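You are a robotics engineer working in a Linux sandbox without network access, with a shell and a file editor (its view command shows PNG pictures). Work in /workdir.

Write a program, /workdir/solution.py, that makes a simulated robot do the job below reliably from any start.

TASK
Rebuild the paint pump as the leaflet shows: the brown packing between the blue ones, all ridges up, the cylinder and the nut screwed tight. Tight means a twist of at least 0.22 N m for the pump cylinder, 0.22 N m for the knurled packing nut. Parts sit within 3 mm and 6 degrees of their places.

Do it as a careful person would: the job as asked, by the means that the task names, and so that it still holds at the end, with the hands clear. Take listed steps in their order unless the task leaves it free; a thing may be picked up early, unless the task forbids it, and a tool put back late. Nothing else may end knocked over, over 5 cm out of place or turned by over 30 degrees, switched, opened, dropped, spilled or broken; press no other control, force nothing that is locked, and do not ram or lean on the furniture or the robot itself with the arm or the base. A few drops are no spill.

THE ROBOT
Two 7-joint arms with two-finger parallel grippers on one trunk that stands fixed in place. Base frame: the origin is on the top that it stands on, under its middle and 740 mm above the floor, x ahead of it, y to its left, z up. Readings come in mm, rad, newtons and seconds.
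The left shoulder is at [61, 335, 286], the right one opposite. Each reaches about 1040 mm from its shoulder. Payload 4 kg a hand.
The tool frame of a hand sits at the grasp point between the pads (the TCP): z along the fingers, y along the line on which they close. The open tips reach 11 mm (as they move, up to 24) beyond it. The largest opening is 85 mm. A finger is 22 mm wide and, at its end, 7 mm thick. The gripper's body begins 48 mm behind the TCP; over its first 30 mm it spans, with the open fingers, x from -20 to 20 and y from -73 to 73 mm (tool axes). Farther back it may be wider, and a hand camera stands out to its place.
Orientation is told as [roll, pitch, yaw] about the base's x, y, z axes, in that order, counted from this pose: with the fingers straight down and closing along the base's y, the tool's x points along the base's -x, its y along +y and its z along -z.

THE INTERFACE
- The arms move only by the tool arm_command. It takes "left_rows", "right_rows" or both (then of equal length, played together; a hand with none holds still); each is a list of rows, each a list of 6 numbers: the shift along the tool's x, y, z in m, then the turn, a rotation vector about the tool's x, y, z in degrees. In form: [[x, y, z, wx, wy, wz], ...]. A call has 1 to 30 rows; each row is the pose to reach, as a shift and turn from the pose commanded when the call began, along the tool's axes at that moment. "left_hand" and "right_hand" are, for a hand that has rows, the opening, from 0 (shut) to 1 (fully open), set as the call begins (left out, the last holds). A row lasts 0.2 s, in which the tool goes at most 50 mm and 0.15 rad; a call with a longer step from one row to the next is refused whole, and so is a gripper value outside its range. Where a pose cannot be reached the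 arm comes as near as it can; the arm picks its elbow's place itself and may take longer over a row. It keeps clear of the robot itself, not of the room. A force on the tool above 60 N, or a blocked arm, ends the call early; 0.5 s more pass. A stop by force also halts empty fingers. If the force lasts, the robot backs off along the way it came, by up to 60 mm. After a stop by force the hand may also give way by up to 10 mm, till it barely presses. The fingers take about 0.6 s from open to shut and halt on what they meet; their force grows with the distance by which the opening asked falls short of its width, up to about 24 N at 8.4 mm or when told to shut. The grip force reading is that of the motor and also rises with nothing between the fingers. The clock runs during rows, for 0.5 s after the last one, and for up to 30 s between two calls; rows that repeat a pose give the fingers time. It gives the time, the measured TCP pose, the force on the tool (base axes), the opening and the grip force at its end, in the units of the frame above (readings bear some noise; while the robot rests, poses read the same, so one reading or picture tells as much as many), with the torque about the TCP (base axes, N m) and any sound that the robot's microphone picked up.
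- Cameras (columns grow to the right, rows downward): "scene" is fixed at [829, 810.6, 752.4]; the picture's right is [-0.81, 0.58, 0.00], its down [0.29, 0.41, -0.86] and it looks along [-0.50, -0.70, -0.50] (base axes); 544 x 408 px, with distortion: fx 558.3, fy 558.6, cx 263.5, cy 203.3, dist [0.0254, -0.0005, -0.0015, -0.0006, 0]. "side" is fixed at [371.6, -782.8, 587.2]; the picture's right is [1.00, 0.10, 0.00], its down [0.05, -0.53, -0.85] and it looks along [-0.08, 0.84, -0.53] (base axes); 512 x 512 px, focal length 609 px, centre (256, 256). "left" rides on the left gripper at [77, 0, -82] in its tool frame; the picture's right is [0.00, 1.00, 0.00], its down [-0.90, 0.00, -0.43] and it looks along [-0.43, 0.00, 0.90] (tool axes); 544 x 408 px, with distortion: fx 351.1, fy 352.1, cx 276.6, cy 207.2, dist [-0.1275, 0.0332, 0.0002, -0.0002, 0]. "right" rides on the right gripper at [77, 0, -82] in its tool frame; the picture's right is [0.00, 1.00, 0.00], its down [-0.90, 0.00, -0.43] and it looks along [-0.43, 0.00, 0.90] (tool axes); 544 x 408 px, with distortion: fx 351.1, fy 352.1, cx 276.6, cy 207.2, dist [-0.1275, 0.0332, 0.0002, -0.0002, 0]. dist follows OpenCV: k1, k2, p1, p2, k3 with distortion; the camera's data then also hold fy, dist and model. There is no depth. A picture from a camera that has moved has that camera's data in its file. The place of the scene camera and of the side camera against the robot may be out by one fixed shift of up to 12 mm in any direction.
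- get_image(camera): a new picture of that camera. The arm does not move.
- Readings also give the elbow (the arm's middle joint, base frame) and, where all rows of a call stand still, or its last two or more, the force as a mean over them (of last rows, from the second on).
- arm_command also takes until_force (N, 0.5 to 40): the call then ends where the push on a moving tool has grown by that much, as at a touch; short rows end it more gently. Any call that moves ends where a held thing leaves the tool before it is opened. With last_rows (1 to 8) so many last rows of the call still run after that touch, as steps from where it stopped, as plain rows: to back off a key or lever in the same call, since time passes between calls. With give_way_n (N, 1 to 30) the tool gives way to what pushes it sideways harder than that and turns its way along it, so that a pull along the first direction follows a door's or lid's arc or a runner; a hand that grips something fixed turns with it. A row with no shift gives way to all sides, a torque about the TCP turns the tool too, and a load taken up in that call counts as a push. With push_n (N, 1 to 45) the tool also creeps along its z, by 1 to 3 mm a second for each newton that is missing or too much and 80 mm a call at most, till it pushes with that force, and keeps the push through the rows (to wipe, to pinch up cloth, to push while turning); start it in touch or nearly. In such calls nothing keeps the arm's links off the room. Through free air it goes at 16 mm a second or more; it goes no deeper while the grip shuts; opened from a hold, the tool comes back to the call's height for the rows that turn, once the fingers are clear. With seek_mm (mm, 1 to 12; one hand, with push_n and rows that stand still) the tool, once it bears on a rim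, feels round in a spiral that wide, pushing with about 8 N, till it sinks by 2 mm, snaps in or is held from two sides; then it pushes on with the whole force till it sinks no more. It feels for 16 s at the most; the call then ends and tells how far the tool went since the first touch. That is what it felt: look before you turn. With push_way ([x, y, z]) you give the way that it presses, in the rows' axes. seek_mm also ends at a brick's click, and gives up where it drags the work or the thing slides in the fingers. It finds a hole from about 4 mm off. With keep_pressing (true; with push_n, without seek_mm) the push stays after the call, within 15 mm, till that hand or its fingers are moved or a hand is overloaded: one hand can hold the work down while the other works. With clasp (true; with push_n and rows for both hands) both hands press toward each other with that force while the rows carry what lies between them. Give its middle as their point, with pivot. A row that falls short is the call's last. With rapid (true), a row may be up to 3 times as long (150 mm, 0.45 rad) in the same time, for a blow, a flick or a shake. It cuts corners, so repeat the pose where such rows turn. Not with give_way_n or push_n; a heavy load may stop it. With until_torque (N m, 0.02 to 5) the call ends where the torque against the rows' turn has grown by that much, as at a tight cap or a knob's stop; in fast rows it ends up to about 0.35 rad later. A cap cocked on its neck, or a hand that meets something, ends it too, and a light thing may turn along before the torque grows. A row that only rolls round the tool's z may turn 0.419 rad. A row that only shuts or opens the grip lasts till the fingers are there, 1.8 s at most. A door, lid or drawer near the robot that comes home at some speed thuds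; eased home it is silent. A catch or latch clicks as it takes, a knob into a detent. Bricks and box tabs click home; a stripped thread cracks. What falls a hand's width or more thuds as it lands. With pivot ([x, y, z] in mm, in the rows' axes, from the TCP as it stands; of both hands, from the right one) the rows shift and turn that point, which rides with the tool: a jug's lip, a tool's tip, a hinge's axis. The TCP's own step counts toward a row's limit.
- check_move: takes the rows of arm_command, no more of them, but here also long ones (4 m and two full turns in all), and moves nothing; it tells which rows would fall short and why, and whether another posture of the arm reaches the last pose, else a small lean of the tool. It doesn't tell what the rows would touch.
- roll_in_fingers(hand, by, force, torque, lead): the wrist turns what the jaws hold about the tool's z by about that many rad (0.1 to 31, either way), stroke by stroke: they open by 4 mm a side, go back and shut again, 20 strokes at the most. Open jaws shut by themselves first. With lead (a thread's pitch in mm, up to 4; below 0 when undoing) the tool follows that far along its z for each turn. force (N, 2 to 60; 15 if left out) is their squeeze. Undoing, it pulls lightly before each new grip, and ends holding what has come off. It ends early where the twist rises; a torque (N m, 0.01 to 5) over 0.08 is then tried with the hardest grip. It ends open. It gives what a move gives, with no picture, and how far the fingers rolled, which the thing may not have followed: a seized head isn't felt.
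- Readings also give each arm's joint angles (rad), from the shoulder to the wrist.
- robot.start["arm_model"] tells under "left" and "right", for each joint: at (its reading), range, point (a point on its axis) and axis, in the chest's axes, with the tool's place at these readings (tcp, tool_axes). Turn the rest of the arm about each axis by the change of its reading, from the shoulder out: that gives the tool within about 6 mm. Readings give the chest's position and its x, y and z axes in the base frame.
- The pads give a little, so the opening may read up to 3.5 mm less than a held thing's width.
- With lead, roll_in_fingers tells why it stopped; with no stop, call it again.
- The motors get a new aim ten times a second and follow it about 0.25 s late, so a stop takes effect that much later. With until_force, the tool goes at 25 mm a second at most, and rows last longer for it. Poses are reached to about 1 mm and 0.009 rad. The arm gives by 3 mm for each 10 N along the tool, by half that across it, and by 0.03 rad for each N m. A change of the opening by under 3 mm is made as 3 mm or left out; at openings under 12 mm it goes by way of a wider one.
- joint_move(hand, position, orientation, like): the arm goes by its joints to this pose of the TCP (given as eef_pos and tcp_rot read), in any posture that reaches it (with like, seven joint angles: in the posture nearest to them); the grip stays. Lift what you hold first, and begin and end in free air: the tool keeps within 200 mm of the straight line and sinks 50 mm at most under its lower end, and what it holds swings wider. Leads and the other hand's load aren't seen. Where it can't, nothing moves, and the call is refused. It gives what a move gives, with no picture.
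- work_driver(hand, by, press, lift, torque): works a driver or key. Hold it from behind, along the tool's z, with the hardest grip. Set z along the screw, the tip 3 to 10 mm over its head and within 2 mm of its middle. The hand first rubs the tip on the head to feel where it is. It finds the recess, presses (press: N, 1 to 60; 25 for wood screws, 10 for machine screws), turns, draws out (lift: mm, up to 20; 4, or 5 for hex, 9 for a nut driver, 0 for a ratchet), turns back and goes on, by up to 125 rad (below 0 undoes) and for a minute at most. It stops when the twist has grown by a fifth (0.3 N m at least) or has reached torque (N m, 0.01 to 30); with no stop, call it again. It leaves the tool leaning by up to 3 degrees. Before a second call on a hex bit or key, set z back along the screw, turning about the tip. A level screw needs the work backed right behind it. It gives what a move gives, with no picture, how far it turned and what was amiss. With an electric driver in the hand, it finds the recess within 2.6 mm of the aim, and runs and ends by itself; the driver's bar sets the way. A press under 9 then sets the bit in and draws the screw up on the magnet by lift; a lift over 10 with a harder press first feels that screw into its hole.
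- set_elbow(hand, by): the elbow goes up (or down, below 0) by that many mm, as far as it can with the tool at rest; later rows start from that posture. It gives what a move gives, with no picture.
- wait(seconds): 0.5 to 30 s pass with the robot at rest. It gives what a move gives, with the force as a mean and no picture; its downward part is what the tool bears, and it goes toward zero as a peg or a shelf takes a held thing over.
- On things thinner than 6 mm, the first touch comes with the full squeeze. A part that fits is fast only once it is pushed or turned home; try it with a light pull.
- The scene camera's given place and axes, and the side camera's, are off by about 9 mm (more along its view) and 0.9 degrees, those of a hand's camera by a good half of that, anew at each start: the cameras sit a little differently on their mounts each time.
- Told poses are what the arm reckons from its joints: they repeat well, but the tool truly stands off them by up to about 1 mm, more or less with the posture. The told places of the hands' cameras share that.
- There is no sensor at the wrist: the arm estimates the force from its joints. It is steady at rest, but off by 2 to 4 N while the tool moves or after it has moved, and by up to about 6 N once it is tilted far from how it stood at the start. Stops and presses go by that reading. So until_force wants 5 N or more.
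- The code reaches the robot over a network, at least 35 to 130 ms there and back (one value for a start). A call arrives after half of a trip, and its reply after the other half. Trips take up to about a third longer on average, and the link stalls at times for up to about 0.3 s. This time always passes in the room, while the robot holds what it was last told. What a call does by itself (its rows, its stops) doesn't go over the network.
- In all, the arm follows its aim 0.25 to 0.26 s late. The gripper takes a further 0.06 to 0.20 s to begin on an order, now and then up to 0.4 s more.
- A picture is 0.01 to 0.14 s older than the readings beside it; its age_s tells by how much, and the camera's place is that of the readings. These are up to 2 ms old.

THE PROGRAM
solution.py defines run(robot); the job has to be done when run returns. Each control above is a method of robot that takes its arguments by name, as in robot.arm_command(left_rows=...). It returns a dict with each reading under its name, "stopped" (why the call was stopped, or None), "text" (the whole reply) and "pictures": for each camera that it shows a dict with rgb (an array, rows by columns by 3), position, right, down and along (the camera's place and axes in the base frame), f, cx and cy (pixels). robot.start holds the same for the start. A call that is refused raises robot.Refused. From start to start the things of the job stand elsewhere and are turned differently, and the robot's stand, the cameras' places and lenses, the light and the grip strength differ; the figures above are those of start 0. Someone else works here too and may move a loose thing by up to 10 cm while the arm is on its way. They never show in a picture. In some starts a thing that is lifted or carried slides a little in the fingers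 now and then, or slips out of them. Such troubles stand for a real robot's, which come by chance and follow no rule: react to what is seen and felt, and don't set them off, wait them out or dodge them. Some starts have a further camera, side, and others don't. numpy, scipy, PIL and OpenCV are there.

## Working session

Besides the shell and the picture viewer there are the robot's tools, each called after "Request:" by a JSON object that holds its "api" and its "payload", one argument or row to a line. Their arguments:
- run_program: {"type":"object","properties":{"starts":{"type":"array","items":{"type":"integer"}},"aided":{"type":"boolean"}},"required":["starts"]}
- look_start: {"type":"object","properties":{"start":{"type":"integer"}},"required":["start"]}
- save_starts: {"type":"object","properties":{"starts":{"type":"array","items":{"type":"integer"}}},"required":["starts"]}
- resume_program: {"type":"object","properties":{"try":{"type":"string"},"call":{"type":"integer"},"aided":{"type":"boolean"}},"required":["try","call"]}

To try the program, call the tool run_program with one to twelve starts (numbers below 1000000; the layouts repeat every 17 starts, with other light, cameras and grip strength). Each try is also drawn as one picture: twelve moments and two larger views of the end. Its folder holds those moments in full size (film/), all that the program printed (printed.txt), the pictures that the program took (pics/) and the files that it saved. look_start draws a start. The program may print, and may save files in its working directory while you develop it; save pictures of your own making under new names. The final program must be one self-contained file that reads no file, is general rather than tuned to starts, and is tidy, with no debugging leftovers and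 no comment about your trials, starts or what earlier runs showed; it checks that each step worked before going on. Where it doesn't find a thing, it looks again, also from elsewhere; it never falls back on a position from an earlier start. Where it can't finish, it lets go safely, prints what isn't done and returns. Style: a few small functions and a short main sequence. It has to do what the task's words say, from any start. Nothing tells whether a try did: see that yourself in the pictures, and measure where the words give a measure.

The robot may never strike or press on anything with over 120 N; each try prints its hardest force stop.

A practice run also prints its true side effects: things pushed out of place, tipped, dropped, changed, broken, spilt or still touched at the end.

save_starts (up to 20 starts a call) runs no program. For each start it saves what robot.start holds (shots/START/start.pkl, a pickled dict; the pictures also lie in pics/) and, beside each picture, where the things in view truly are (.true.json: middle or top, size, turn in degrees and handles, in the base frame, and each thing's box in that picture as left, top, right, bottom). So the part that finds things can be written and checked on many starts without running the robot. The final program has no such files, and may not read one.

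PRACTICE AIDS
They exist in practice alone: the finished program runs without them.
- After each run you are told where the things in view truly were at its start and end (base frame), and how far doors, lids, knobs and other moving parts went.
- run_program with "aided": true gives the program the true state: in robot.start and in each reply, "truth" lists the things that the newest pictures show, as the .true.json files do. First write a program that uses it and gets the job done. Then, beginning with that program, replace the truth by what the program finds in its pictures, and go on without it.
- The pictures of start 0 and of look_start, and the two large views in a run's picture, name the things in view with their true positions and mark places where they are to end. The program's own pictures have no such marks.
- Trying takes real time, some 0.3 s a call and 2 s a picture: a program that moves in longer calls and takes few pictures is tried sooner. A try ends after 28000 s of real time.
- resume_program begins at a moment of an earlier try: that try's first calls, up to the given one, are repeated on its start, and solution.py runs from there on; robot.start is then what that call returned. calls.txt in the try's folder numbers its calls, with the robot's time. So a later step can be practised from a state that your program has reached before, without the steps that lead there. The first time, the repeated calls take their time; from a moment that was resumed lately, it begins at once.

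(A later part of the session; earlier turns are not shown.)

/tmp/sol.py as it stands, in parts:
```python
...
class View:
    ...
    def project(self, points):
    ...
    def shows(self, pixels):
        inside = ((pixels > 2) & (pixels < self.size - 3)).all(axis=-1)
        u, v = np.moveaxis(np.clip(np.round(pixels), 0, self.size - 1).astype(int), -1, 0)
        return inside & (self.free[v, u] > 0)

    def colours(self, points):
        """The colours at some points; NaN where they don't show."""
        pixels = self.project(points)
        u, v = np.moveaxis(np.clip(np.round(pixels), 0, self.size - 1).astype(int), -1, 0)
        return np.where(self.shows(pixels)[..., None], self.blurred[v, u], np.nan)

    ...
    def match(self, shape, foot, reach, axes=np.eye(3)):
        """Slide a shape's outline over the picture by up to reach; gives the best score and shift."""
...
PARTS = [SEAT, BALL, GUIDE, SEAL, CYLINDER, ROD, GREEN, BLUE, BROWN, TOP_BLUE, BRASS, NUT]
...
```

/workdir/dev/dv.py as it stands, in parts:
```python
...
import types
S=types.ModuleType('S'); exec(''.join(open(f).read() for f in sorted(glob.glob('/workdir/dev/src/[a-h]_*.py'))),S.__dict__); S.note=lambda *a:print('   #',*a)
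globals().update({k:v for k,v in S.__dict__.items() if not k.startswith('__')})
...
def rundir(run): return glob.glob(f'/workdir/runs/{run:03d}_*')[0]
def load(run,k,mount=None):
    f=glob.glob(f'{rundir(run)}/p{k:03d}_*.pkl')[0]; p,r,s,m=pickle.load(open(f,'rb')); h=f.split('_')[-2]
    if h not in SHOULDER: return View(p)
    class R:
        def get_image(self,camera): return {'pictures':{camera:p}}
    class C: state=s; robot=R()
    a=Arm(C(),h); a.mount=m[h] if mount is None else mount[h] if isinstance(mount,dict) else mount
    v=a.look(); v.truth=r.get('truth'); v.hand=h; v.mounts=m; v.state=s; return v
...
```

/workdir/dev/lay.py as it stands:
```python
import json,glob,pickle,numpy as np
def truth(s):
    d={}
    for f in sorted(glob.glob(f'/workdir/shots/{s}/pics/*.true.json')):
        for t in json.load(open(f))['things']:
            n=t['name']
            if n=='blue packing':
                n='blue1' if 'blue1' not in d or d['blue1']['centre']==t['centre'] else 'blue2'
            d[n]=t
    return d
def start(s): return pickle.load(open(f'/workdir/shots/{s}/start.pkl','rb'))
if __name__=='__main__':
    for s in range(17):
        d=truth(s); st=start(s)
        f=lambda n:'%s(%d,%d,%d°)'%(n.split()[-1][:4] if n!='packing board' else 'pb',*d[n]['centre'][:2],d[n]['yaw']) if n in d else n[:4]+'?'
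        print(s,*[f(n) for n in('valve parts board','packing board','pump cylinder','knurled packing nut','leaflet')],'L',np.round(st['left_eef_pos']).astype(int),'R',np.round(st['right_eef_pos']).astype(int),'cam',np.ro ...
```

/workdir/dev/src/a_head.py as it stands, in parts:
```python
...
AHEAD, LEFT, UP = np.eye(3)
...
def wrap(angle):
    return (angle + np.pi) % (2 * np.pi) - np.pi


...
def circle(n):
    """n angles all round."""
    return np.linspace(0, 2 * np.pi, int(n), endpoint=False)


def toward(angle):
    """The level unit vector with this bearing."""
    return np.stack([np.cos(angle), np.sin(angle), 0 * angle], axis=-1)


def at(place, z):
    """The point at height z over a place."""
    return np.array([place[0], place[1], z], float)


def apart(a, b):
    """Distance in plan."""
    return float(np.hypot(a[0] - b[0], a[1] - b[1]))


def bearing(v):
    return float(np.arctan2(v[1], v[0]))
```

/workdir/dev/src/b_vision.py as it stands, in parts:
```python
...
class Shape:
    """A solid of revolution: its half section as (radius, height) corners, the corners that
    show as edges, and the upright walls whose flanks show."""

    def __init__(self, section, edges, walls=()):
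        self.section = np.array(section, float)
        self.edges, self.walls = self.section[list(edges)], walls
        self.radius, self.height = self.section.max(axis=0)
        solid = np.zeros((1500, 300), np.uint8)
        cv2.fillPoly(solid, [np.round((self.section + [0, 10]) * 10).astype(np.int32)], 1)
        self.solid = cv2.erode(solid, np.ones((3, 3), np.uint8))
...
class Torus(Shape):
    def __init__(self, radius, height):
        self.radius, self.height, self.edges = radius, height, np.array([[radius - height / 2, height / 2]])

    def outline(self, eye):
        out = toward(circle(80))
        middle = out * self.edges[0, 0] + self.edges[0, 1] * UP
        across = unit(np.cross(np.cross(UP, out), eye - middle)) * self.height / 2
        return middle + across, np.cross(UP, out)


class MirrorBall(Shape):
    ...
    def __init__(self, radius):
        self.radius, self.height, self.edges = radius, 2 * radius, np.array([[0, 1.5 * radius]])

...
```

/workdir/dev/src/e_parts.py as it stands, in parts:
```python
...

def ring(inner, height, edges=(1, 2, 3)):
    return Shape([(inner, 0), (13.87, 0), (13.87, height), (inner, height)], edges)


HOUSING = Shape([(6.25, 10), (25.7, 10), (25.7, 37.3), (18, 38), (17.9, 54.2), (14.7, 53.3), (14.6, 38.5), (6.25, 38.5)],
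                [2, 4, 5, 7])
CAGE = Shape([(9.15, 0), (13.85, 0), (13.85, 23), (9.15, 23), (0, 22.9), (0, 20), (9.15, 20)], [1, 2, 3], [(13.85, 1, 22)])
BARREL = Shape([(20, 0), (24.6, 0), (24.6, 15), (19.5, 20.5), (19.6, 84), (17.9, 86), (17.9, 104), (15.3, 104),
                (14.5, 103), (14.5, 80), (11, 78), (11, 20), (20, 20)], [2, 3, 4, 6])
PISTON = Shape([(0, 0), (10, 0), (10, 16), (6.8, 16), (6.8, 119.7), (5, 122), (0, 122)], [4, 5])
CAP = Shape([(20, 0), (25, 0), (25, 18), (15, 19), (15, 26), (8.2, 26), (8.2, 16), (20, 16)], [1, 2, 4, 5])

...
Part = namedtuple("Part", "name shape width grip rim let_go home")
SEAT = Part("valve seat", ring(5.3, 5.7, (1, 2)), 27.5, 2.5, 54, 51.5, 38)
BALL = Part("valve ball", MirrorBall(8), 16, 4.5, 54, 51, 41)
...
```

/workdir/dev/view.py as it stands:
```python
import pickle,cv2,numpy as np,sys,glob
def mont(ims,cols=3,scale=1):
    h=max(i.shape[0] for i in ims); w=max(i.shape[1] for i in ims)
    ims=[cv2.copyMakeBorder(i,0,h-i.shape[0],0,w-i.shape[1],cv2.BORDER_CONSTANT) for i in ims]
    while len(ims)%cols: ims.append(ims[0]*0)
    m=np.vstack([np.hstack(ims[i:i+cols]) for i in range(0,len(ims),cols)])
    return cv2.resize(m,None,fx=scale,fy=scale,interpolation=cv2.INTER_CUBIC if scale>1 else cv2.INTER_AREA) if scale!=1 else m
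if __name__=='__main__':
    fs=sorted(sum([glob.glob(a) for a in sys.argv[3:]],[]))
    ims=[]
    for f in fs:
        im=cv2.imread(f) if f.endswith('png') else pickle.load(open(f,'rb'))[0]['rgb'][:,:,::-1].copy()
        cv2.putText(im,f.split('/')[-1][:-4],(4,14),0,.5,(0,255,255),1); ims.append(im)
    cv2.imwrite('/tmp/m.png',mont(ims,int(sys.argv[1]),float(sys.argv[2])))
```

Request:
{"api": "run_program", "payload": {
  "starts": [0,3,5,10]
}}

```text
start 0: the program ran to its end; ended at 74 s after 34 calls; force stops 0; side effects: none; picture: runs/024_start0/film.png
truly, at the start (base frame, mm): valve seat middle [306.0, -144.0, 22.0], turned 80.0 degrees; valve ball middle [294.0, -213.0, 26.0], turned 80.0 degrees; ball guide middle [282.0, -282.0, 21.0], turned 80.0 degrees; black seal middle [235.0, -157.0, 21.0], turned 80.0 degrees; piston rod middle [217.0, -245.0, 70.0], turned 80.0 degrees; green gland middle [302.0, 171.0, 22.0], turned 87.0 degrees; blue packing middle [224.0, 45.0, 21.0], turned 87.0 degrees; brown packing middle [298.0, 106.0, 21.0], turned 87.0 degrees; blue packing middle [228.0, 110.0, 21.0], turned 87.0 degrees; brass gland middle [232.0, 174.0, 23.0], turned 87.0 degrees; pump cylinder middle [-21.0, -145.0, 52.0], turned 69.0 degrees; knurled packing nut middle [48.0, 109.0, 13.0], turned 65.0 degrees; packing board middle [263.0, 108.0, 11.0], turned 87.0 degrees; valve parts board middle [260.0, -207.0, 15.0], turned 80.0 degrees
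truly, at the end (base frame, mm): valve seat middle [306.0, -144.0, 22.0], turned 80.0 degrees; valve ball middle [294.0, -213.0, 26.0], turned 80.0 degrees; ball guide middle [282.0, -282.0, 21.0], turned 80.0 degrees; black seal middle [235.0, -157.0, 21.0], turned 80.0 degrees; piston rod middle [217.0, -245.0, 70.0], turned 80.0 degrees; green gland middle [302.0, 171.0, 22.0], turned 87.0 degrees; blue packing middle [224.0, 45.0, 21.0], turned 87.0 degrees; brown packing middle [298.0, 106.0, 21.0], turned 87.0 degrees; blue packing middle [228.0, 110.0, 21.0], turned 87.0 degrees; brass gland middle [232.0, 174.0, 23.0], turned 87.0 degrees; pump cylinder middle [-21.0, -145.0, 52.0], turned 69.0 degrees; knurled packing nut middle [48.0, 109.0, 13.0], turned 65.0 degrees; valve parts board middle [260.0, -207.0, 15.0], turned 80.0 degrees; packing board middle [263.0, 108.0, 11.0], turned 87.0 degrees
right [115.04 -69.74   0.  ] [115.6  -69.54   0.  ]

start 3: the program ran to its end; ended at 95 s after 35 calls; force stops 0; side effects: none; picture: runs/024_start3/film.png
truly, at the start (base frame, mm): valve seat middle [135.0, -234.0, 22.0], turned -39.0 degrees; valve ball middle [80.0, -190.0, 26.0], turned -39.0 degrees; ball guide middle [26.0, -146.0, 21.0], turned -39.0 degrees; black seal middle [158.0, -166.0, 21.0], turned -39.0 degrees; piston rod middle [89.0, -108.0, 70.0], turned -39.0 degrees; green gland middle [412.0, -603.0, 22.0], turned -38.0 degrees; blue packing middle [352.0, -468.0, 21.0], turned -38.0 degrees; brown packing middle [361.0, -563.0, 21.0], turned -38.0 degrees; blue packing middle [404.0, -508.0, 21.0], turned -38.0 degrees; brass gland middle [455.0, -548.0, 23.0], turned -38.0 degrees; pump cylinder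 middle [313.0, -151.0, 52.0], turned -28.0 degrees; knurled packing nut middle [518.0, -347.0, 13.0], turned -62.0 degrees; leaflet middle [427.0, -31.0, 133.0], turned -50.0 degrees; packing board middle [382.0, -536.0, 11.0], turned -38.0 degrees
truly, at the end (base frame, mm): valve seat middle [135.0, -234.0, 22.0], turned -39.0 degrees; valve ball middle [80.0, -190.0, 26.0], turned -39.0 degrees; ball guide middle [26.0, -146.0, 21.0], turned -39.0 degrees; black seal middle [158.0, -166.0, 21.0], turned -39.0 degrees; piston rod middle [89.0, -108.0, 70.0], turned -39.0 degrees; green gland middle [412.0, -603.0, 22.0], turned -38.0 degrees; blue packing middle [352.0, -468.0, 21.0], turned -38.0 degrees; brown packing middle [361.0, -563.0, 21.0], turned -38.0 degrees; blue packing middle [404.0, -508.0, 21.0], turned -38.0 degrees; brass gland middle [455.0, -548.0, 23.0], turned -38.0 degrees; pump cylinder middle [313.0, -151.0, 52.0], turned -28.0 degrees; knurled packing nut middle [518.0, -347.0, 13.0], turned -62.0 degrees; leaflet middle [427.0, -31.0, 133.0], turned -50.0 degrees; packing board middle [382.0, -536.0, 11.0], turned -38.0 degrees
right [ 293.03 -314.75    0.  ] [ 293.55 -314.57    0.  ]

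start 5: the program ran to its end; ended at 67 s after 33 calls; force stops 0; side effects: none; picture: runs/024_start5/film.png
truly, at the start (base frame, mm): valve seat middle [144.0, -196.0, 22.0], turned -70.0 degrees; valve ball middle [120.0, -130.0, 26.0], turned -70.0 degrees; ball guide middle [96.0, -65.0, 21.0], turned -70.0 degrees; black seal middle [199.0, -149.0, 21.0], turned -70.0 degrees; piston rod middle [170.0, -64.0, 70.0], turned -70.0 degrees; green gland middle [406.0, -596.0, 22.0], turned -35.0 degrees; blue packing middle [341.0, -463.0, 21.0], turned -35.0 degrees; brown packing middle [353.0, -558.0, 21.0], turned -35.0 degrees; blue packing middle [394.0, -501.0, 21.0], turned -35.0 degrees; brass gland middle [447.0, -539.0, 23.0], turned -35.0 degrees; pump cylinder middle [340.0, -180.0, 52.0], turned -79.0 degrees; knurled packing nut middle [445.0, -286.0, 13.0], turned -16.0 degrees; packing board middle [374.0, -530.0, 11.0], turned -35.0 degrees; leaflet middle [530.0, -81.0, 133.0], turned -32.0 degrees
truly, at the end (base frame, mm): valve seat middle [144.0, -196.0, 22.0], turned -70.0 degrees; valve ball middle [120.0, -130.0, 26.0], turned -70.0 degrees; ball guide middle [96.0, -65.0, 21.0], turned -70.0 degrees; black seal middle [199.0, -149.0, 21.0], turned -70.0 degrees; piston rod middle [170.0, -64.0, 70.0], turned -70.0 degrees; green gland middle [406.0, -596.0, 22.0], turned -35.0 degrees; blue packing middle [341.0, -463.0, 21.0], turned -35.0 degrees; brown packing middle [353.0, -558.0, 21.0], turned -35.0 degrees; blue packing middle [394.0, -501.0, 21.0], turned -35.0 degrees; brass gland middle [447.0, -539.0, 23.0], turned -35.0 degrees; pump cylinder middle [340.0, -180.0, 52.0], turned -79.0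 degrees; knurled packing nut middle [445.0, -286.0, 13.0], turned -16.0 degrees; packing board middle [374.0, -530.0, 11.0], turned -35.0 degrees; leaflet middle [530.0, -81.0, 133.0], turned -32.0 degrees; valve parts board middle [153.0, -118.0, 15.0], turned -70.0 degrees
right [ 293.78 -315.01    0.  ] [ 293.18 -314.45    0.  ]

start 10: the program ran to its end; ended at 71 s after 36 calls; force stops 0; side effects: none; picture: runs/024_start10/film.png
truly, at the start (base frame, mm): valve seat middle [236.0, -225.0, 22.0], turned 100.0 degrees; valve ball middle [248.0, -294.0, 26.0], turned 100.0 degrees; ball guide middle [261.0, -363.0, 21.0], turned 100.0 degrees; black seal middle [173.0, -262.0, 21.0], turned 100.0 degrees; piston rod middle [187.0, -351.0, 70.0], turned 100.0 degrees; green gland middle [233.0, 189.0, 22.0], turned 91.0 degrees; blue packing middle [166.0, 57.0, 21.0], turned 91.0 degrees; brown packing middle [234.0, 124.0, 21.0], turned 91.0 degrees; blue packing middle [164.0, 122.0, 21.0], turned 91.0 degrees; brass gland middle [163.0, 187.0, 23.0], turned 91.0 degrees; pump cylinder middle [-10.0, -188.0, 52.0], turned 115.0 degrees; knurled packing nut middle [84.0, 42.0, 13.0], turned 94.0 degrees; valve parts board middle [214.0, -300.0, 15.0], turned 100.0 degrees
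truly, at the end (base frame, mm): valve seat middle [236.0, -225.0, 22.0], turned 100.0 degrees; valve ball middle [248.0, -294.0, 26.0], turned 100.0 degrees; ball guide middle [261.0, -363.0, 21.0], turned 100.0 degrees; black seal middle [173.0, -262.0, 21.0], turned 100.0 degrees; piston rod middle [187.0, -351.0, 70.0], turned 100.0 degrees; green gland middle [233.0, 189.0, 22.0], turned 91.0 degrees; blue packing middle [166.0, 57.0, 21.0], turned 91.0 degrees; brown packing middle [234.0, 124.0, 21.0], turned 91.0 degrees; blue packing middle [164.0, 122.0, 21.0], turned 91.0 degrees; brass gland middle [163.0, 187.0, 23.0], turned 91.0 degrees; pump cylinder middle [-10.0, -188.0, 52.0], turned 115.0 degrees; knurled packing nut middle [84.0, 42.0, 13.0], turned 94.0 degrees; valve parts board middle [214.0, -300.0, 15.0], turned 100.0 degrees; packing board middle [199.0, 123.0, 11.0], turned 91.0 degrees
right [115.05 -69.55   0.  ] [114.74 -69.81   0.  ]
```

```bash
cd /workdir; cut -c1-230 runs/024_start3/log.txt; grep -h -E 'vise|calibrated|REFUSED|like' runs/024_start{0,5,10}/log.txt | cut -c1-250; python3 dev/view.py 3 .8 'runs/024_start3/p00[1-3]*.pkl' 'runs/024_start10/p00[1-3]*.pkl'  'runs/024_start0/p00[1-3]*.pkl'
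```

```text
   1     6    3.6 joint r [261.4, -404.8, 306.3] [-0.0, 0.0, 1.31] w 85.2 0.0 F [1.0, -0.4, -0.8] q [-0.3, -0.2, 0.0, 2.0, 0.0, 1.3, -1.5]
   2 picture 1 right
   # vise [ 289.84 -300.32    0.  ] [ 290.98 -313.64   -5.06] 0.7891980409622192 44.0
   3    18    9.4 joint l [291.0, 171.7, 319.9] [-0.0, 0.0, -2.44] w 85.2 0.0 F [0.4, 0.1, 0.5] q [-0.8, -0.1, -1.2, 1.8, -0.1, 1.3, -1.1]
   4    23   11.8 joint r [399.2, -570.3, 306.2] [0.0, -0.0, 1.05] w 85.2 0.0 F [0.0, 1.0, -2.1] q [-0.6, 0.3, 0.0, 1.5, -0.0, 1.3, -1.5]
   5 picture 2 right
   6    30   15.9 joint r [204.6, -227.9, 306.0] [0.0, 0.0, 2.36] w 85.2 0.0 F [2.3, 0.7, -0.7] q [0.6, -0.3, 0.0, 2.1, 0.0, 1.3, -1.4]
   7 picture 3 right
   8    39   19.3 joint r [290.6, -366.1, 233.8] [0.0, 0.0, 1.57] w 85.2 0.1 F [0.5, 1.7, 0.1] q [-0.1, -0.1, 0.0, 2.2, 0.0, 1.0, -1.4]
   9 picture 4 right
   # cal [ 290.64 -313.35   -5.46] 0.8 [ 0.    0.4  -3.52] [-0.55 -0.83 -0.09] [ 295.16 -312.21    0.  ] 0.431
  10    47   23.7 joint r [365.9, -370.6, 198.2] [0.0, -0.15, 0.68] w 85.2 0.0 F [-2.4, 0.0, -0.5] q [0.9, 0.2, 1.3, 2.2, -0.4, 0.9, -1.8]
  11 picture 5 right
   # cal [ 297.32 -313.03    0.32] 0.78 [-0.36 -6.65 -5.12] [-1.4  -0.57 -0.01] [ 294.1  -314.99    0.  ] 0.44
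  12    52   25.7 joint r [285.0, -263.6, 107.3] [-0.0, 0.0, 0.67] w 85.2 0.0 F [2.4, -0.9, -0.2] q [1.3, 0.5, 1.4, 2.5, -0.8, 0.7, -1.8]
  13 picture 6 right
   # cal [ 290.07 -315.51   -0.71] 0.8 [-5.04 -4.53 -6.41] [-0.86  0.78 -0.71] [ 291.56 -315.87    0.  ] 0.483
  14    62   32.2 joint r [221.2, -379.0, 207.0] [-0.0, -0.15, 2.47] w 85.2 0.1 F [1.1, 0.7, -2.1] q [1.5, 0.3, 2.2, 2.3, -0.2, 1.1, 0.2]
  15 picture 7 right
   # cal [ 292.62 -315.06   -1.95] 0.77 [-4.18 -2.59 -6.  ] [-0.6   0.47 -0.59] [ 292.57 -315.19    0.  ] 0.499
  16    69   36.4 joint r [309.7, -257.3, 114.2] [0.0, -0.0, 2.47] w 85.2 0.0 F [0.4, -2.0, -0.9] q [1.0, 0.3, 0.9, 2.4, -0.4, 0.6, -0.4]
  17 picture 8 right
   # cal [ 294.61 -314.99    1.47] 0.86 [-3.2  -1.36 -6.08] [-0.39  0.17 -0.5 ] [ 293.03 -314.85    0.  ] 0.521
  18    74   38.3 joint r [292.7, -316.1, 108.1] [-0.0, -0.15, 1.57] w 85.2 0.0 F [0.4, 1.6, -0.6] q [0.6, 0.3, 0.9, 2.5, -0.7, 0.6, -0.7]
  19 picture 9 right
   # cal [ 293.43 -315.14    0.94] 0.78 [-2.88 -1.48 -6.01] [-0.42  0.1  -0.53] [ 293.07 -314.79    0.  ] 0.552
   # calibrated right [-2.9  -1.55 -6.06] [-0.46  0.11 -0.52] [ 293.03 -314.75    0.  ] 0.4881540864490802
  20    80   42.0 joint r [197.3, -684.3, 319.9] [-0.0, -0.0, 0.64] w 85.2 0.0 F [0.9, 0.2, -1.3] q [-0.4, 0.2, 1.0, 1.6, -0.2, 1.4, -1.1]
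  21    87   47.6 joint l [271.8, -237.7, 223.3] [0.0, -0.15, -1.31] w 85.2 0.0 F [-0.1, 0.7, -1.0] q [-1.5, -0.8, -2.2, 1.2, -0.7, 1.3, -2.6]
  22 picture 10 left
   # cal [ 284.28 -316.14    7.9 ] 0.84 [-0.   -0.75  9.07] [-0.07  0.76  0.15] [ 289.26 -319.83    0.  ] 0.33
  23    92   50.7 joint l [206.1, -281.2, 198.2] [0.0, -0.15, -2.21] w 85.2 0.0 F [0.0, 1.1, 0.1] q [-1.6, -0.9, -2.4, 1.0, -0.7, 1.4, -1.8]
  24 picture 11 left
   # cal [ 286.37 -313.53    0.24] 0.85 [ 7.54 -3.39  6.87] [0.13 0.39 0.15] [ 293.61 -314.12    0.  ] 0.416
  25    97   53.3 joint l [321.2, -353.8, 110.8] [0.0, -0.15, -2.21] w 85.2 0.1 F [-1.0, 1.3, -1.4] q [-1.9, -1.2, -2.4, 0.4, -0.8, 1.5, -1.9]
  26 picture 12 left
   # cal [ 294.68 -314.01    0.46] 0.86 [ 6.04 -2.9   6.77] [0.26 0.71 0.15] [ 293.69 -313.89    0.  ] 0.377
  27   113   67.1 joint l [345.5, -234.6, 207.5] [-0.0, -0.15, -0.4] w 85.2 0.1 F [-1.2, -0.6, -0.5] q [-1.9, -0.8, -2.9, 1.0, -0.1, 1.2, 2.5]
  28 picture 13 left
   # cal [ 293.67 -314.44   -0.43] 0.87 [ 6.49 -2.68  6.79] [0.27 0.63 0.17] [ 293.72 -314.17    0.  ] 0.406
  29   118   69.5 joint l [281.9, -370.1, 116.2] [0.0, -0.15, -0.41] w 85.2 0.0 F [-0.7, 0.8, 0.3] q [-1.8, -1.2, -2.8, 0.4, -0.2, 1.4, 2.3]
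  30 picture 14 left
   # cal [ 292.5  -314.92    0.61] 0.8 [ 7.67 -1.95  6.59] [0.36 0.33 0.19] [ 293.56 -314.64    0.  ] 0.429
  31   140   85.2 joint l [304.1, -347.5, 144.0] [0.07, -0.24, -1.39] w 85.2 0.0 F [-1.1, 0.3, 0.5] q [-1.6, -1.1, -2.2, 0.9, -0.8, 1.2, -2.6]
  32   141   86.2 joint l [293.0, -312.9, 108.0] [0.0, -0.16, -1.31] w 85.2 0.2 F [-0.5, 0.4, -0.5] q [-1.6, -1.1, -2.3, 1.0, -0.8, 1.2, -2.6]
  33 picture 15 left
   # cal [ 293.88 -313.65   -0.14] 0.87 [ 7.38 -1.55  6.47] [0.45 0.39 0.22] [ 293.55 -314.53    0.  ] 0.492
   # calibrated left [ 7.53 -1.64  6.44] [0.42 0.36 0.2 ] [ 293.55 -314.57    0.  ] 0.4510654516282526
  34   150   92.4 joint l [401.3, -35.4, 398.6] [0.34, 0.16, -2.18] w 85.2 0.1 F [-0.8, -0.3, 0.6] q [-1.4, -0.5, -1.7, 1.3, -0.4, 1.3, -1.4]
  35   153   94.6 joint l [290.6, 172.2, 319.4] [0.0, -0.0, -2.44] w 85.2 0.2 F [-0.4, 2.0, -0.2] q [-0.8, -0.2, -1.2, 1.9, -0.1, 1.3, -1.1]
   # vise [123.25 -91.4    0.  ] [116.55 -70.67  -8.55] 0.8027747273445129 1.0
   # calibrated right [ -1.14  -1.92 -12.35] [-0.46  0.05  0.28] [115.04 -69.74   0.  ] 0.5161161919880601
   # calibrated left [ 2.13 -0.66  6.09] [-0.06  0.04 -0.12] [115.6  -69.54   0.  ] 0.4559732184386498
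   # vise [ 321.27 -316.      0.  ] [ 299.41 -322.04    2.54] 0.7635961771011353 44.0
   # calibrated right [ 5.47 -1.2   1.78] [-0.72  0.22 -0.37] [ 293.78 -315.01    0.  ] 0.4364620659226883
   # calibrated left [-0.22  0.5  -1.74] [-0.31  0.21 -0.4 ] [ 293.18 -314.45    0.  ] 0.5022980891703621
   # vise [122.67 -56.03   0.  ] [112.28 -68.08  -0.61] 0.7976088523864746 0.0
   # calibrated right [ 0.77  1.3  -3.63] [-0.2  -0.13 -0.27] [115.05 -69.55   0.  ] 0.4803568010695556
   # calibrated left [-1.6  -1.41  6.25] [-0.04  0.34 -0.04] [114.74 -69.81   0.  ] 0.27215084302378423
```

View /tmp/m.png

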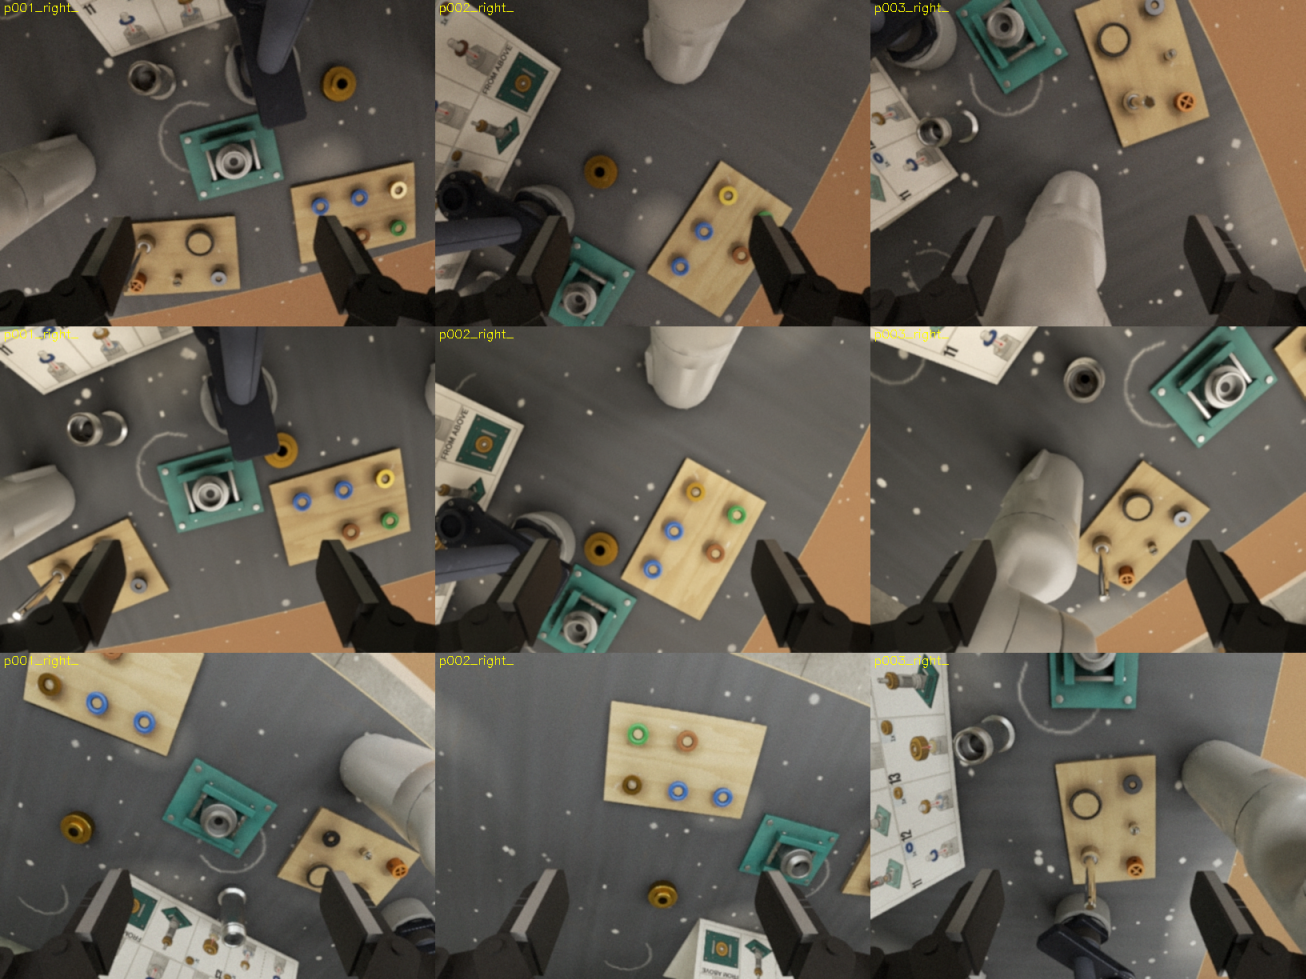

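```bash
cd /workdir && cat >> dev/src/g_survey.py <<'E'


def leaflet_edge(views, vise, facing):
    """The best fit of the leaflet's front edge, white behind dark, across a bearing: score, middle, bearing."""
    depths, offsets = np.arange(110, 320, 3.0), np.arange(-450, 451, 10.0)
    points = vise + depths[:, None, None] * toward(facing) + offsets[:, None] * toward(facing + np.pi / 2)
    votes = []
    for view in views:
        light = view.colours(points).min(axis=2)
        step = np.log(np.maximum(light[3:-1], light[4:]) / np.maximum(light[:-4], light[1:-3]))
        votes.append(np.nan_to_num(np.clip(step, 0, 0.6) - 0.2))
    score = cv2.blur(np.sum(votes, axis=0).clip(-0.2, 0.4), (43, 1))
    row, column = np.unravel_index(score.argmax(), score.shape)
    return score[row, column], points[row + 2, column], facing


def circles(view, shape, level, middle, reach, count=10):
    """The places near middle where a picture shows a circle like the top of a shape whose foot is at level."""
    radius, height = shape.edges[shape.edges[:, 1] > shape.height - 2.5].max(axis=0)
    steps = np.arange(-reach - radius, reach + radius, 1.2)
    points = at(middle, level + height) + steps[:, None, None] * LEFT + steps[:, None] * AHEAD
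    pixels = view.project(points).astype(np.float32)
    plan = cv2.remap(view.smooth, pixels[..., 0], pixels[..., 1], cv2.INTER_LINEAR)
    slope = cv2.Sobel(plan, -1, 1, 0, scale=0.125) + 1j * cv2.Sobel(plan, -1, 0, 1, scale=0.125)
    turn = (slope ** 2).sum(axis=2) / ((np.abs(slope) ** 2).sum(axis=2) + 16) * view.shows(pixels)
    n = int(radius / 1.2) + 3
    offset = 1.2 * (np.arange(-n, n + 1) + 1j * np.arange(-n, n + 1)[:, None])
    kernel = np.exp(2j * np.angle(offset) - (np.abs(offset) - radius) ** 2)
    score = cv2.filter2D(turn.real.copy(), -1, kernel.real) + cv2.filter2D(turn.imag.copy(), -1, kernel.imag)
    peaks = np.argwhere((score == cv2.dilate(score, np.ones((9, 9)))) & (score > 0.15 * np.abs(kernel).sum()))
    return [at(points[i, j], level) for i, j in sorted(peaks, key=lambda peak: -score[tuple(peak)])[:count]]
E
cat > dev/tr.py <<'E'
# truth of a layout, from the shots and from what run_program told
import json,glob,numpy as np
from lay import truth
NAMES=['valve seat','valve ball','ball guide','black seal','pump cylinder','piston rod','green gland','blue1','brown packing','blue2','brass gland','knurled packing nut']
Z=[19,18,9,19,0,9,19,19,19,19,19,0]
def feet(s):
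    d=truth(s%17); return [np.array([*d[n]['centre'][:2],z],float) if n in d else None for n,z in zip(NAMES,Z)]
E
cat > /tmp/t3.py <<'E'
import sys; sys.path.insert(0,'/workdir/dev')
from dv import *
import dv,time
from tr import *
def views(run,s):
    dv.rundir=lambda r:f'/workdir/runs/{run:03d}_start{s}'
    n=len(glob.glob(dv.rundir(0)+'/p0*.pkl')); m=load(run,n).mounts
    return [load(run,k,m) for k in range(1,n+1)]
def hue(view,part,foot):
    r,z=part.shape.edges[part.shape.edges[:,1]>part.shape.height-2.5].max(axis=0)
    c=view.colours(foot+z*UP+(r-3)*toward(circle(32)))
    c=np.log(c[~np.isnan(c[:,0])]); 
    if len(c)<8: return np.zeros(3)
    a,b=np.median(c[:,0]-c[:,1]),np.median(c[:,1]-c[:,2])
    return np.array([a,b,np.exp(np.median(c[:,1]))])
if __name__=='__main__':
  for s in (0,3,5,10):
    vs=views(24,s); vise=np.array([293,-315,0.]) if s in(3,5) else np.array([115,-70,0.]); side=np.pi/4 if s in (3,5) else 0
    t=time.time(); res=sorted([leaflet_edge(vs[:3],vise,side+k*np.pi+d) for k in(0,1) for d in np.radians(np.arange(-22,22.1,1))],key=lambda r:-r[0])
    other=[r for r in res if abs(wrap(r[2]-res[0][2]))>1][0]
    sc,mid,f=res[0]; lf=truth(s).get('leaflet',{})
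    print(s,'leaflet',round(sc,2),round(other[0],2),(mid+96*toward(f)).round(),np.degrees(f).round(),lf.get('centre'),lf.get('yaw'),round(time.time()-t,1))
    for p,f in zip(PARTS,feet(s)):
        if f is None: continue
        o=[]
        for v in vs[:3]:
            if not v.shows(v.project(f+p.shape.height*UP)): o.append(' '*42); continue
            t=time.time(); cs=circles(v,p.shape,f[2],vise,450,40); k=[i for i,c in enumerate(cs) if apart(c,f)<5]
            o.append(f'{k[0] if k else -1:3d} {v.match(p.shape,cs[k[0]] if k else f,2.5)[0]:.2f} {str(hue(v,p,cs[k[0]] if k else f)):26s} {time.time()-t:.1f}s'.ljust(42))
        print(f'   {p.name[-12:]:12s}',*o)
E
python3 /tmp/t3.py
```

```text
0 leaflet 0.35 0.01 [-182.    5.    0.] 183.0 None None 0.3
   valve seat     3 0.66 [  0.05   0.04 148.88]     0.2s                                                7 0.80 [  0.04   0.01 138.9 ]     0.1s  Traceback (most recent call last):
  File "/tmp/t3.py", line 28, in <module>
    t=time.time(); cs=circles(v,p.shape,f[2],vise,450,40); k=[i for i,c in enumerate(cs) if apart(c,f)<5]
                      ~~~~~~~^^^^^^^^^^^^^^^^^^^^^^^^^^^^
  File "<string>", line 735, in circles
    return umr_maximum(a, axis, None, out, keepdims, initial, where)
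ValueError: zero-size array to reduction operation maximum which has no identity
```

```bash
cd /workdir && python3 - <<'E'
def sub(f,*pairs):
    p='/workdir/dev/src/'+f; s=open(p).read()
    for a,b in zip(pairs[::2],pairs[1::2]):
        assert a in s,(f,a); s=s.replace(a,b)
    open(p,'w').write(s)
sub('e_parts.py','edges=(1, 2, 3)','edges=(2, 1, 3)','ring(5.3, 5.7, (1, 2))','ring(5.3, 5.7, (2, 1))','[2, 4, 5, 7]','[4, 2, 5, 7]','[1, 2, 3], [(13.85','[2, 1, 3], [(13.85','[2, 3, 4, 6]','[6, 2, 3, 4]','[1, 2, 4, 5]','[2, 1, 4, 5]',
 '(0, 122)], [4, 5])','(0, 122)], [4, 5])')
sub('b_vision.py','''show as edges, and the upright''','''show as edges (the clearest first), and the upright''','np.array([[radius - height / 2, height / 2]])','np.array([[radius, height / 2]])',
'middle = out * self.edges[0, 0] + self.edges[0, 1] * UP','middle = out * (self.radius - self.height / 2) + self.height / 2 * UP','np.array([[0, 1.5 * radius]])','np.array([[0.8 * radius, 1.2 * radius]])')
sub('g_survey.py','shape.edges[shape.edges[:, 1] > shape.height - 2.5].max(axis=0)','shape.edges[0]')
E
cat > dev/ed.py <<'E'
def sub(f,*pairs):
    p='/workdir/dev/src/'+f; s=open(p).read()
    for a,b in zip(pairs[::2],pairs[1::2]):
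        assert s.count(a)==1,(f,a,s.count(a)); s=s.replace(a,b)
    open(p,'w').write(s)
def cut(f,a,b,new):
    p='/workdir/dev/src/'+f; s=open(p).read(); i=s.index(a); j=s.index(b,i+1) if b else len(s)
    open(p,'w').write(s[:i]+new+s[j:])
E
sed -i 's/r,z=part.shape.edges\[part.*/r,z=part.shape.edges[0]/' /tmp/t3.py; python3 /tmp/t3.py
```

```text
0 leaflet 0.35 0.01 [-182.    5.    0.] 183.0 None None 0.3
   valve seat     3 0.66 [  0.05   0.04 148.88]     0.2s                                                7 0.80 [  0.04   0.01 138.9 ]     0.2s  
   valve ball    17 0.62 [ 0.15  0.23 97.6 ]        0.1s                                               13 0.59 [  0.14   0.22 112.28]     0.1s  
   ball guide     7 0.64 [  0.38   0.5  114.8 ]     0.1s                                                1 0.63 [  0.38   0.55 132.97]     0.1s  
   black seal     1 0.84 [ 0.18  0.32 65.99]        0.1s                                                0 0.90 [ 0.18  0.23 58.65]        0.1s  
   ump cylinder   3 0.71 [ 0.11  0.15 78.01]        0.1s                                                5 0.65 [ 0.1   0.16 77.48]        0.1s  
   piston rod                                                                                           4 0.74 [ 0.25  0.44 70.65]        0.1s  
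   green gland    2 0.67 [ -0.34   0.58 116.42]     0.1s                                                                                        
   blue packing   5 0.71 [-0.23 -0.37 93.81]        0.1s     2 0.82 [-0.25 -0.38 94.07]        0.1s                                             
   rown packing                                             -1 0.68 [ 0.45  0.52 80.11]        0.1s                                             
   blue packing   1 0.76 [-0.21 -0.36 92.25]        0.1s     1 0.84 [-0.27 -0.39 93.78]        0.1s                                             
   brass gland    0 0.82 [  0.09   0.25 212.55]     0.1s     3 0.85 [  0.16   0.86 171.1 ]     0.1s                                             
   packing nut    0 0.76 [ 0.35  1.1  78.  ]        0.1s     0 0.74 [ 0.39  1.16 57.64]        0.1s                                             
3 leaflet 0.38 0.05 [423. -23.   0.] 40.0 [427.0, -31.0, 133.0] -50.0 0.3
   valve seat     3 0.87 [ 0.08  0.12 40.19]        0.1s                                                0 0.88 [ 0.02  0.02 70.66]        0.1s  
   valve ball    -1 0.37 [  0.07   0.17 125.36]     0.1s                                               -1 0.46 [  0.06   0.16 124.04]     0.1s  
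   ball guide     5 0.70 [  0.39   0.74 124.01]     0.1s                                                2 0.71 [  0.31   0.53 136.64]     0.1s  
   black seal     7 0.75 [ 0.17  0.32 81.8 ]        0.1s                                                0 0.93 [ 0.12  0.21 59.92]        0.1s  
   ump cylinder   7 0.67 [  0.     0.05 130.06]     0.1s                                               -1 0.81 [ 0.04  0.1  93.35]        0.1s  
   piston rod                                                                                          17 0.53 [ 0.12  0.22 86.34]        0.1s  
   green gland                                               3 0.87 [ -0.52   0.52 173.15]     0.2s                                             
   blue packing   0 0.90 [ -0.37  -0.39 124.55]     0.1s     2 0.89 [ -0.4   -0.38 125.32]     0.1s                                             
   rown packing                                              4 0.80 [  0.35   0.44 122.06]     0.1s                                             
   blue packing   1 0.89 [ -0.36  -0.37 130.68]     0.1s     1 0.90 [ -0.38  -0.39 124.02]     0.1s                                             
   brass gland    2 0.84 [ 0.33  1.18 76.29]        0.1s     0 0.88 [ 0.31  1.13 79.35]        0.1s                                             
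   packing nut    0 0.76 [ 0.27  1.12 78.66]        0.1s     0 0.80 [ 0.25  1.01 89.55]        0.1s                                             
5 leaflet 0.33 0.0 [534. -81.   0.] 58.0 [530.0, -81.0, 133.0] -32.0 0.3
   valve seat     3 0.84 [ 0.05  0.15 34.09]        0.1s                                                0 0.92 [ 0.04  0.08 43.89]        0.2s  
   valve ball                                                                                          -1 0.50 [  0.07   0.17 116.13]     0.1s  
   ball guide                                                                                           1 0.73 [  0.45   0.82 111.21]     0.1s  
   black seal                                                                                           0 0.95 [ 0.11  0.24 53.17]        0.1s  
   ump cylinder   8 0.68 [ -0.     0.08 107.09]     0.1s                                                1 0.77 [  0.01   0.09 104.82]     0.1s  
   piston rod                                                                                          23 0.48 [ 0.16  0.33 63.48]        0.1s  
   green gland                                               3 0.72 [ -0.58   0.59 152.57]     0.2s                                             
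   blue packing   1 0.92 [ -0.39  -0.41 118.08]     0.1s     1 0.85 [ -0.39  -0.41 114.18]     0.1s                                             
   rown packing                                              4 0.68 [  0.37   0.47 109.89]     0.1s                                             
   blue packing   0 0.92 [ -0.41  -0.43 118.95]     0.1s     0 0.89 [ -0.37  -0.41 114.66]     0.1s                                             
   brass gland    2 0.83 [ 0.33  1.18 71.94]        0.1s     2 0.83 [  0.23   1.   140.32]     0.1s                                             
   packing nut    0 0.82 [ 0.29  1.12 80.82]        0.1s     0 0.78 [ 0.32  1.2  67.03]        0.1s                                             
10 leaflet 0.33 0.03 [-200.  -77.    0.] 185.0 None None 0.3
   valve seat     5 0.59 [  0.04   0.05 134.66]     0.2s                                                1 0.70 [  0.03   0.04 184.86]     0.2s  
   valve ball                                                                                          18 0.74 [  0.11   0.23 113.5 ]     0.1s  
   ball guide                                                                                           3 0.71 [  0.33   0.52 143.53]     0.1s  
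   black seal                                                                                           0 0.82 [ 0.15  0.28 88.32]        0.1s  
   ump cylinder   0 0.80 [  0.07   0.14 101.73]     0.1s                                                1 0.69 [  0.07   0.13 109.43]     0.1s  
   piston rod                                                                                           8 0.62 [  0.03   0.06 199.36]     0.1s  
   green gland    3 0.68 [ -0.41   0.58 136.87]     0.1s     4 0.73 [ -0.48   0.6  163.89]     0.2s                                             
   blue packing   2 0.82 [ -0.3   -0.41 101.41]     0.1s     2 0.87 [ -0.32  -0.38 118.57]     0.1s                                             
   rown packing   4 0.69 [ 0.42  0.53 79.96]        0.1s     6 0.66 [  0.4    0.5  114.47]     0.1s                                             
   blue packing   1 0.82 [ -0.31  -0.42 102.38]     0.1s     1 0.88 [ -0.29  -0.36 127.13]     0.1s                                             
   brass gland    0 0.79 [  0.13   0.71 204.59]     0.1s     3 0.80 [  0.26   1.   154.91]     0.1s                                             
   packing nut    2 0.53 [  0.31   1.04 107.74]     0.1s     0 0.79 [ 0.33  1.08 91.35]        0.1s                                             
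```

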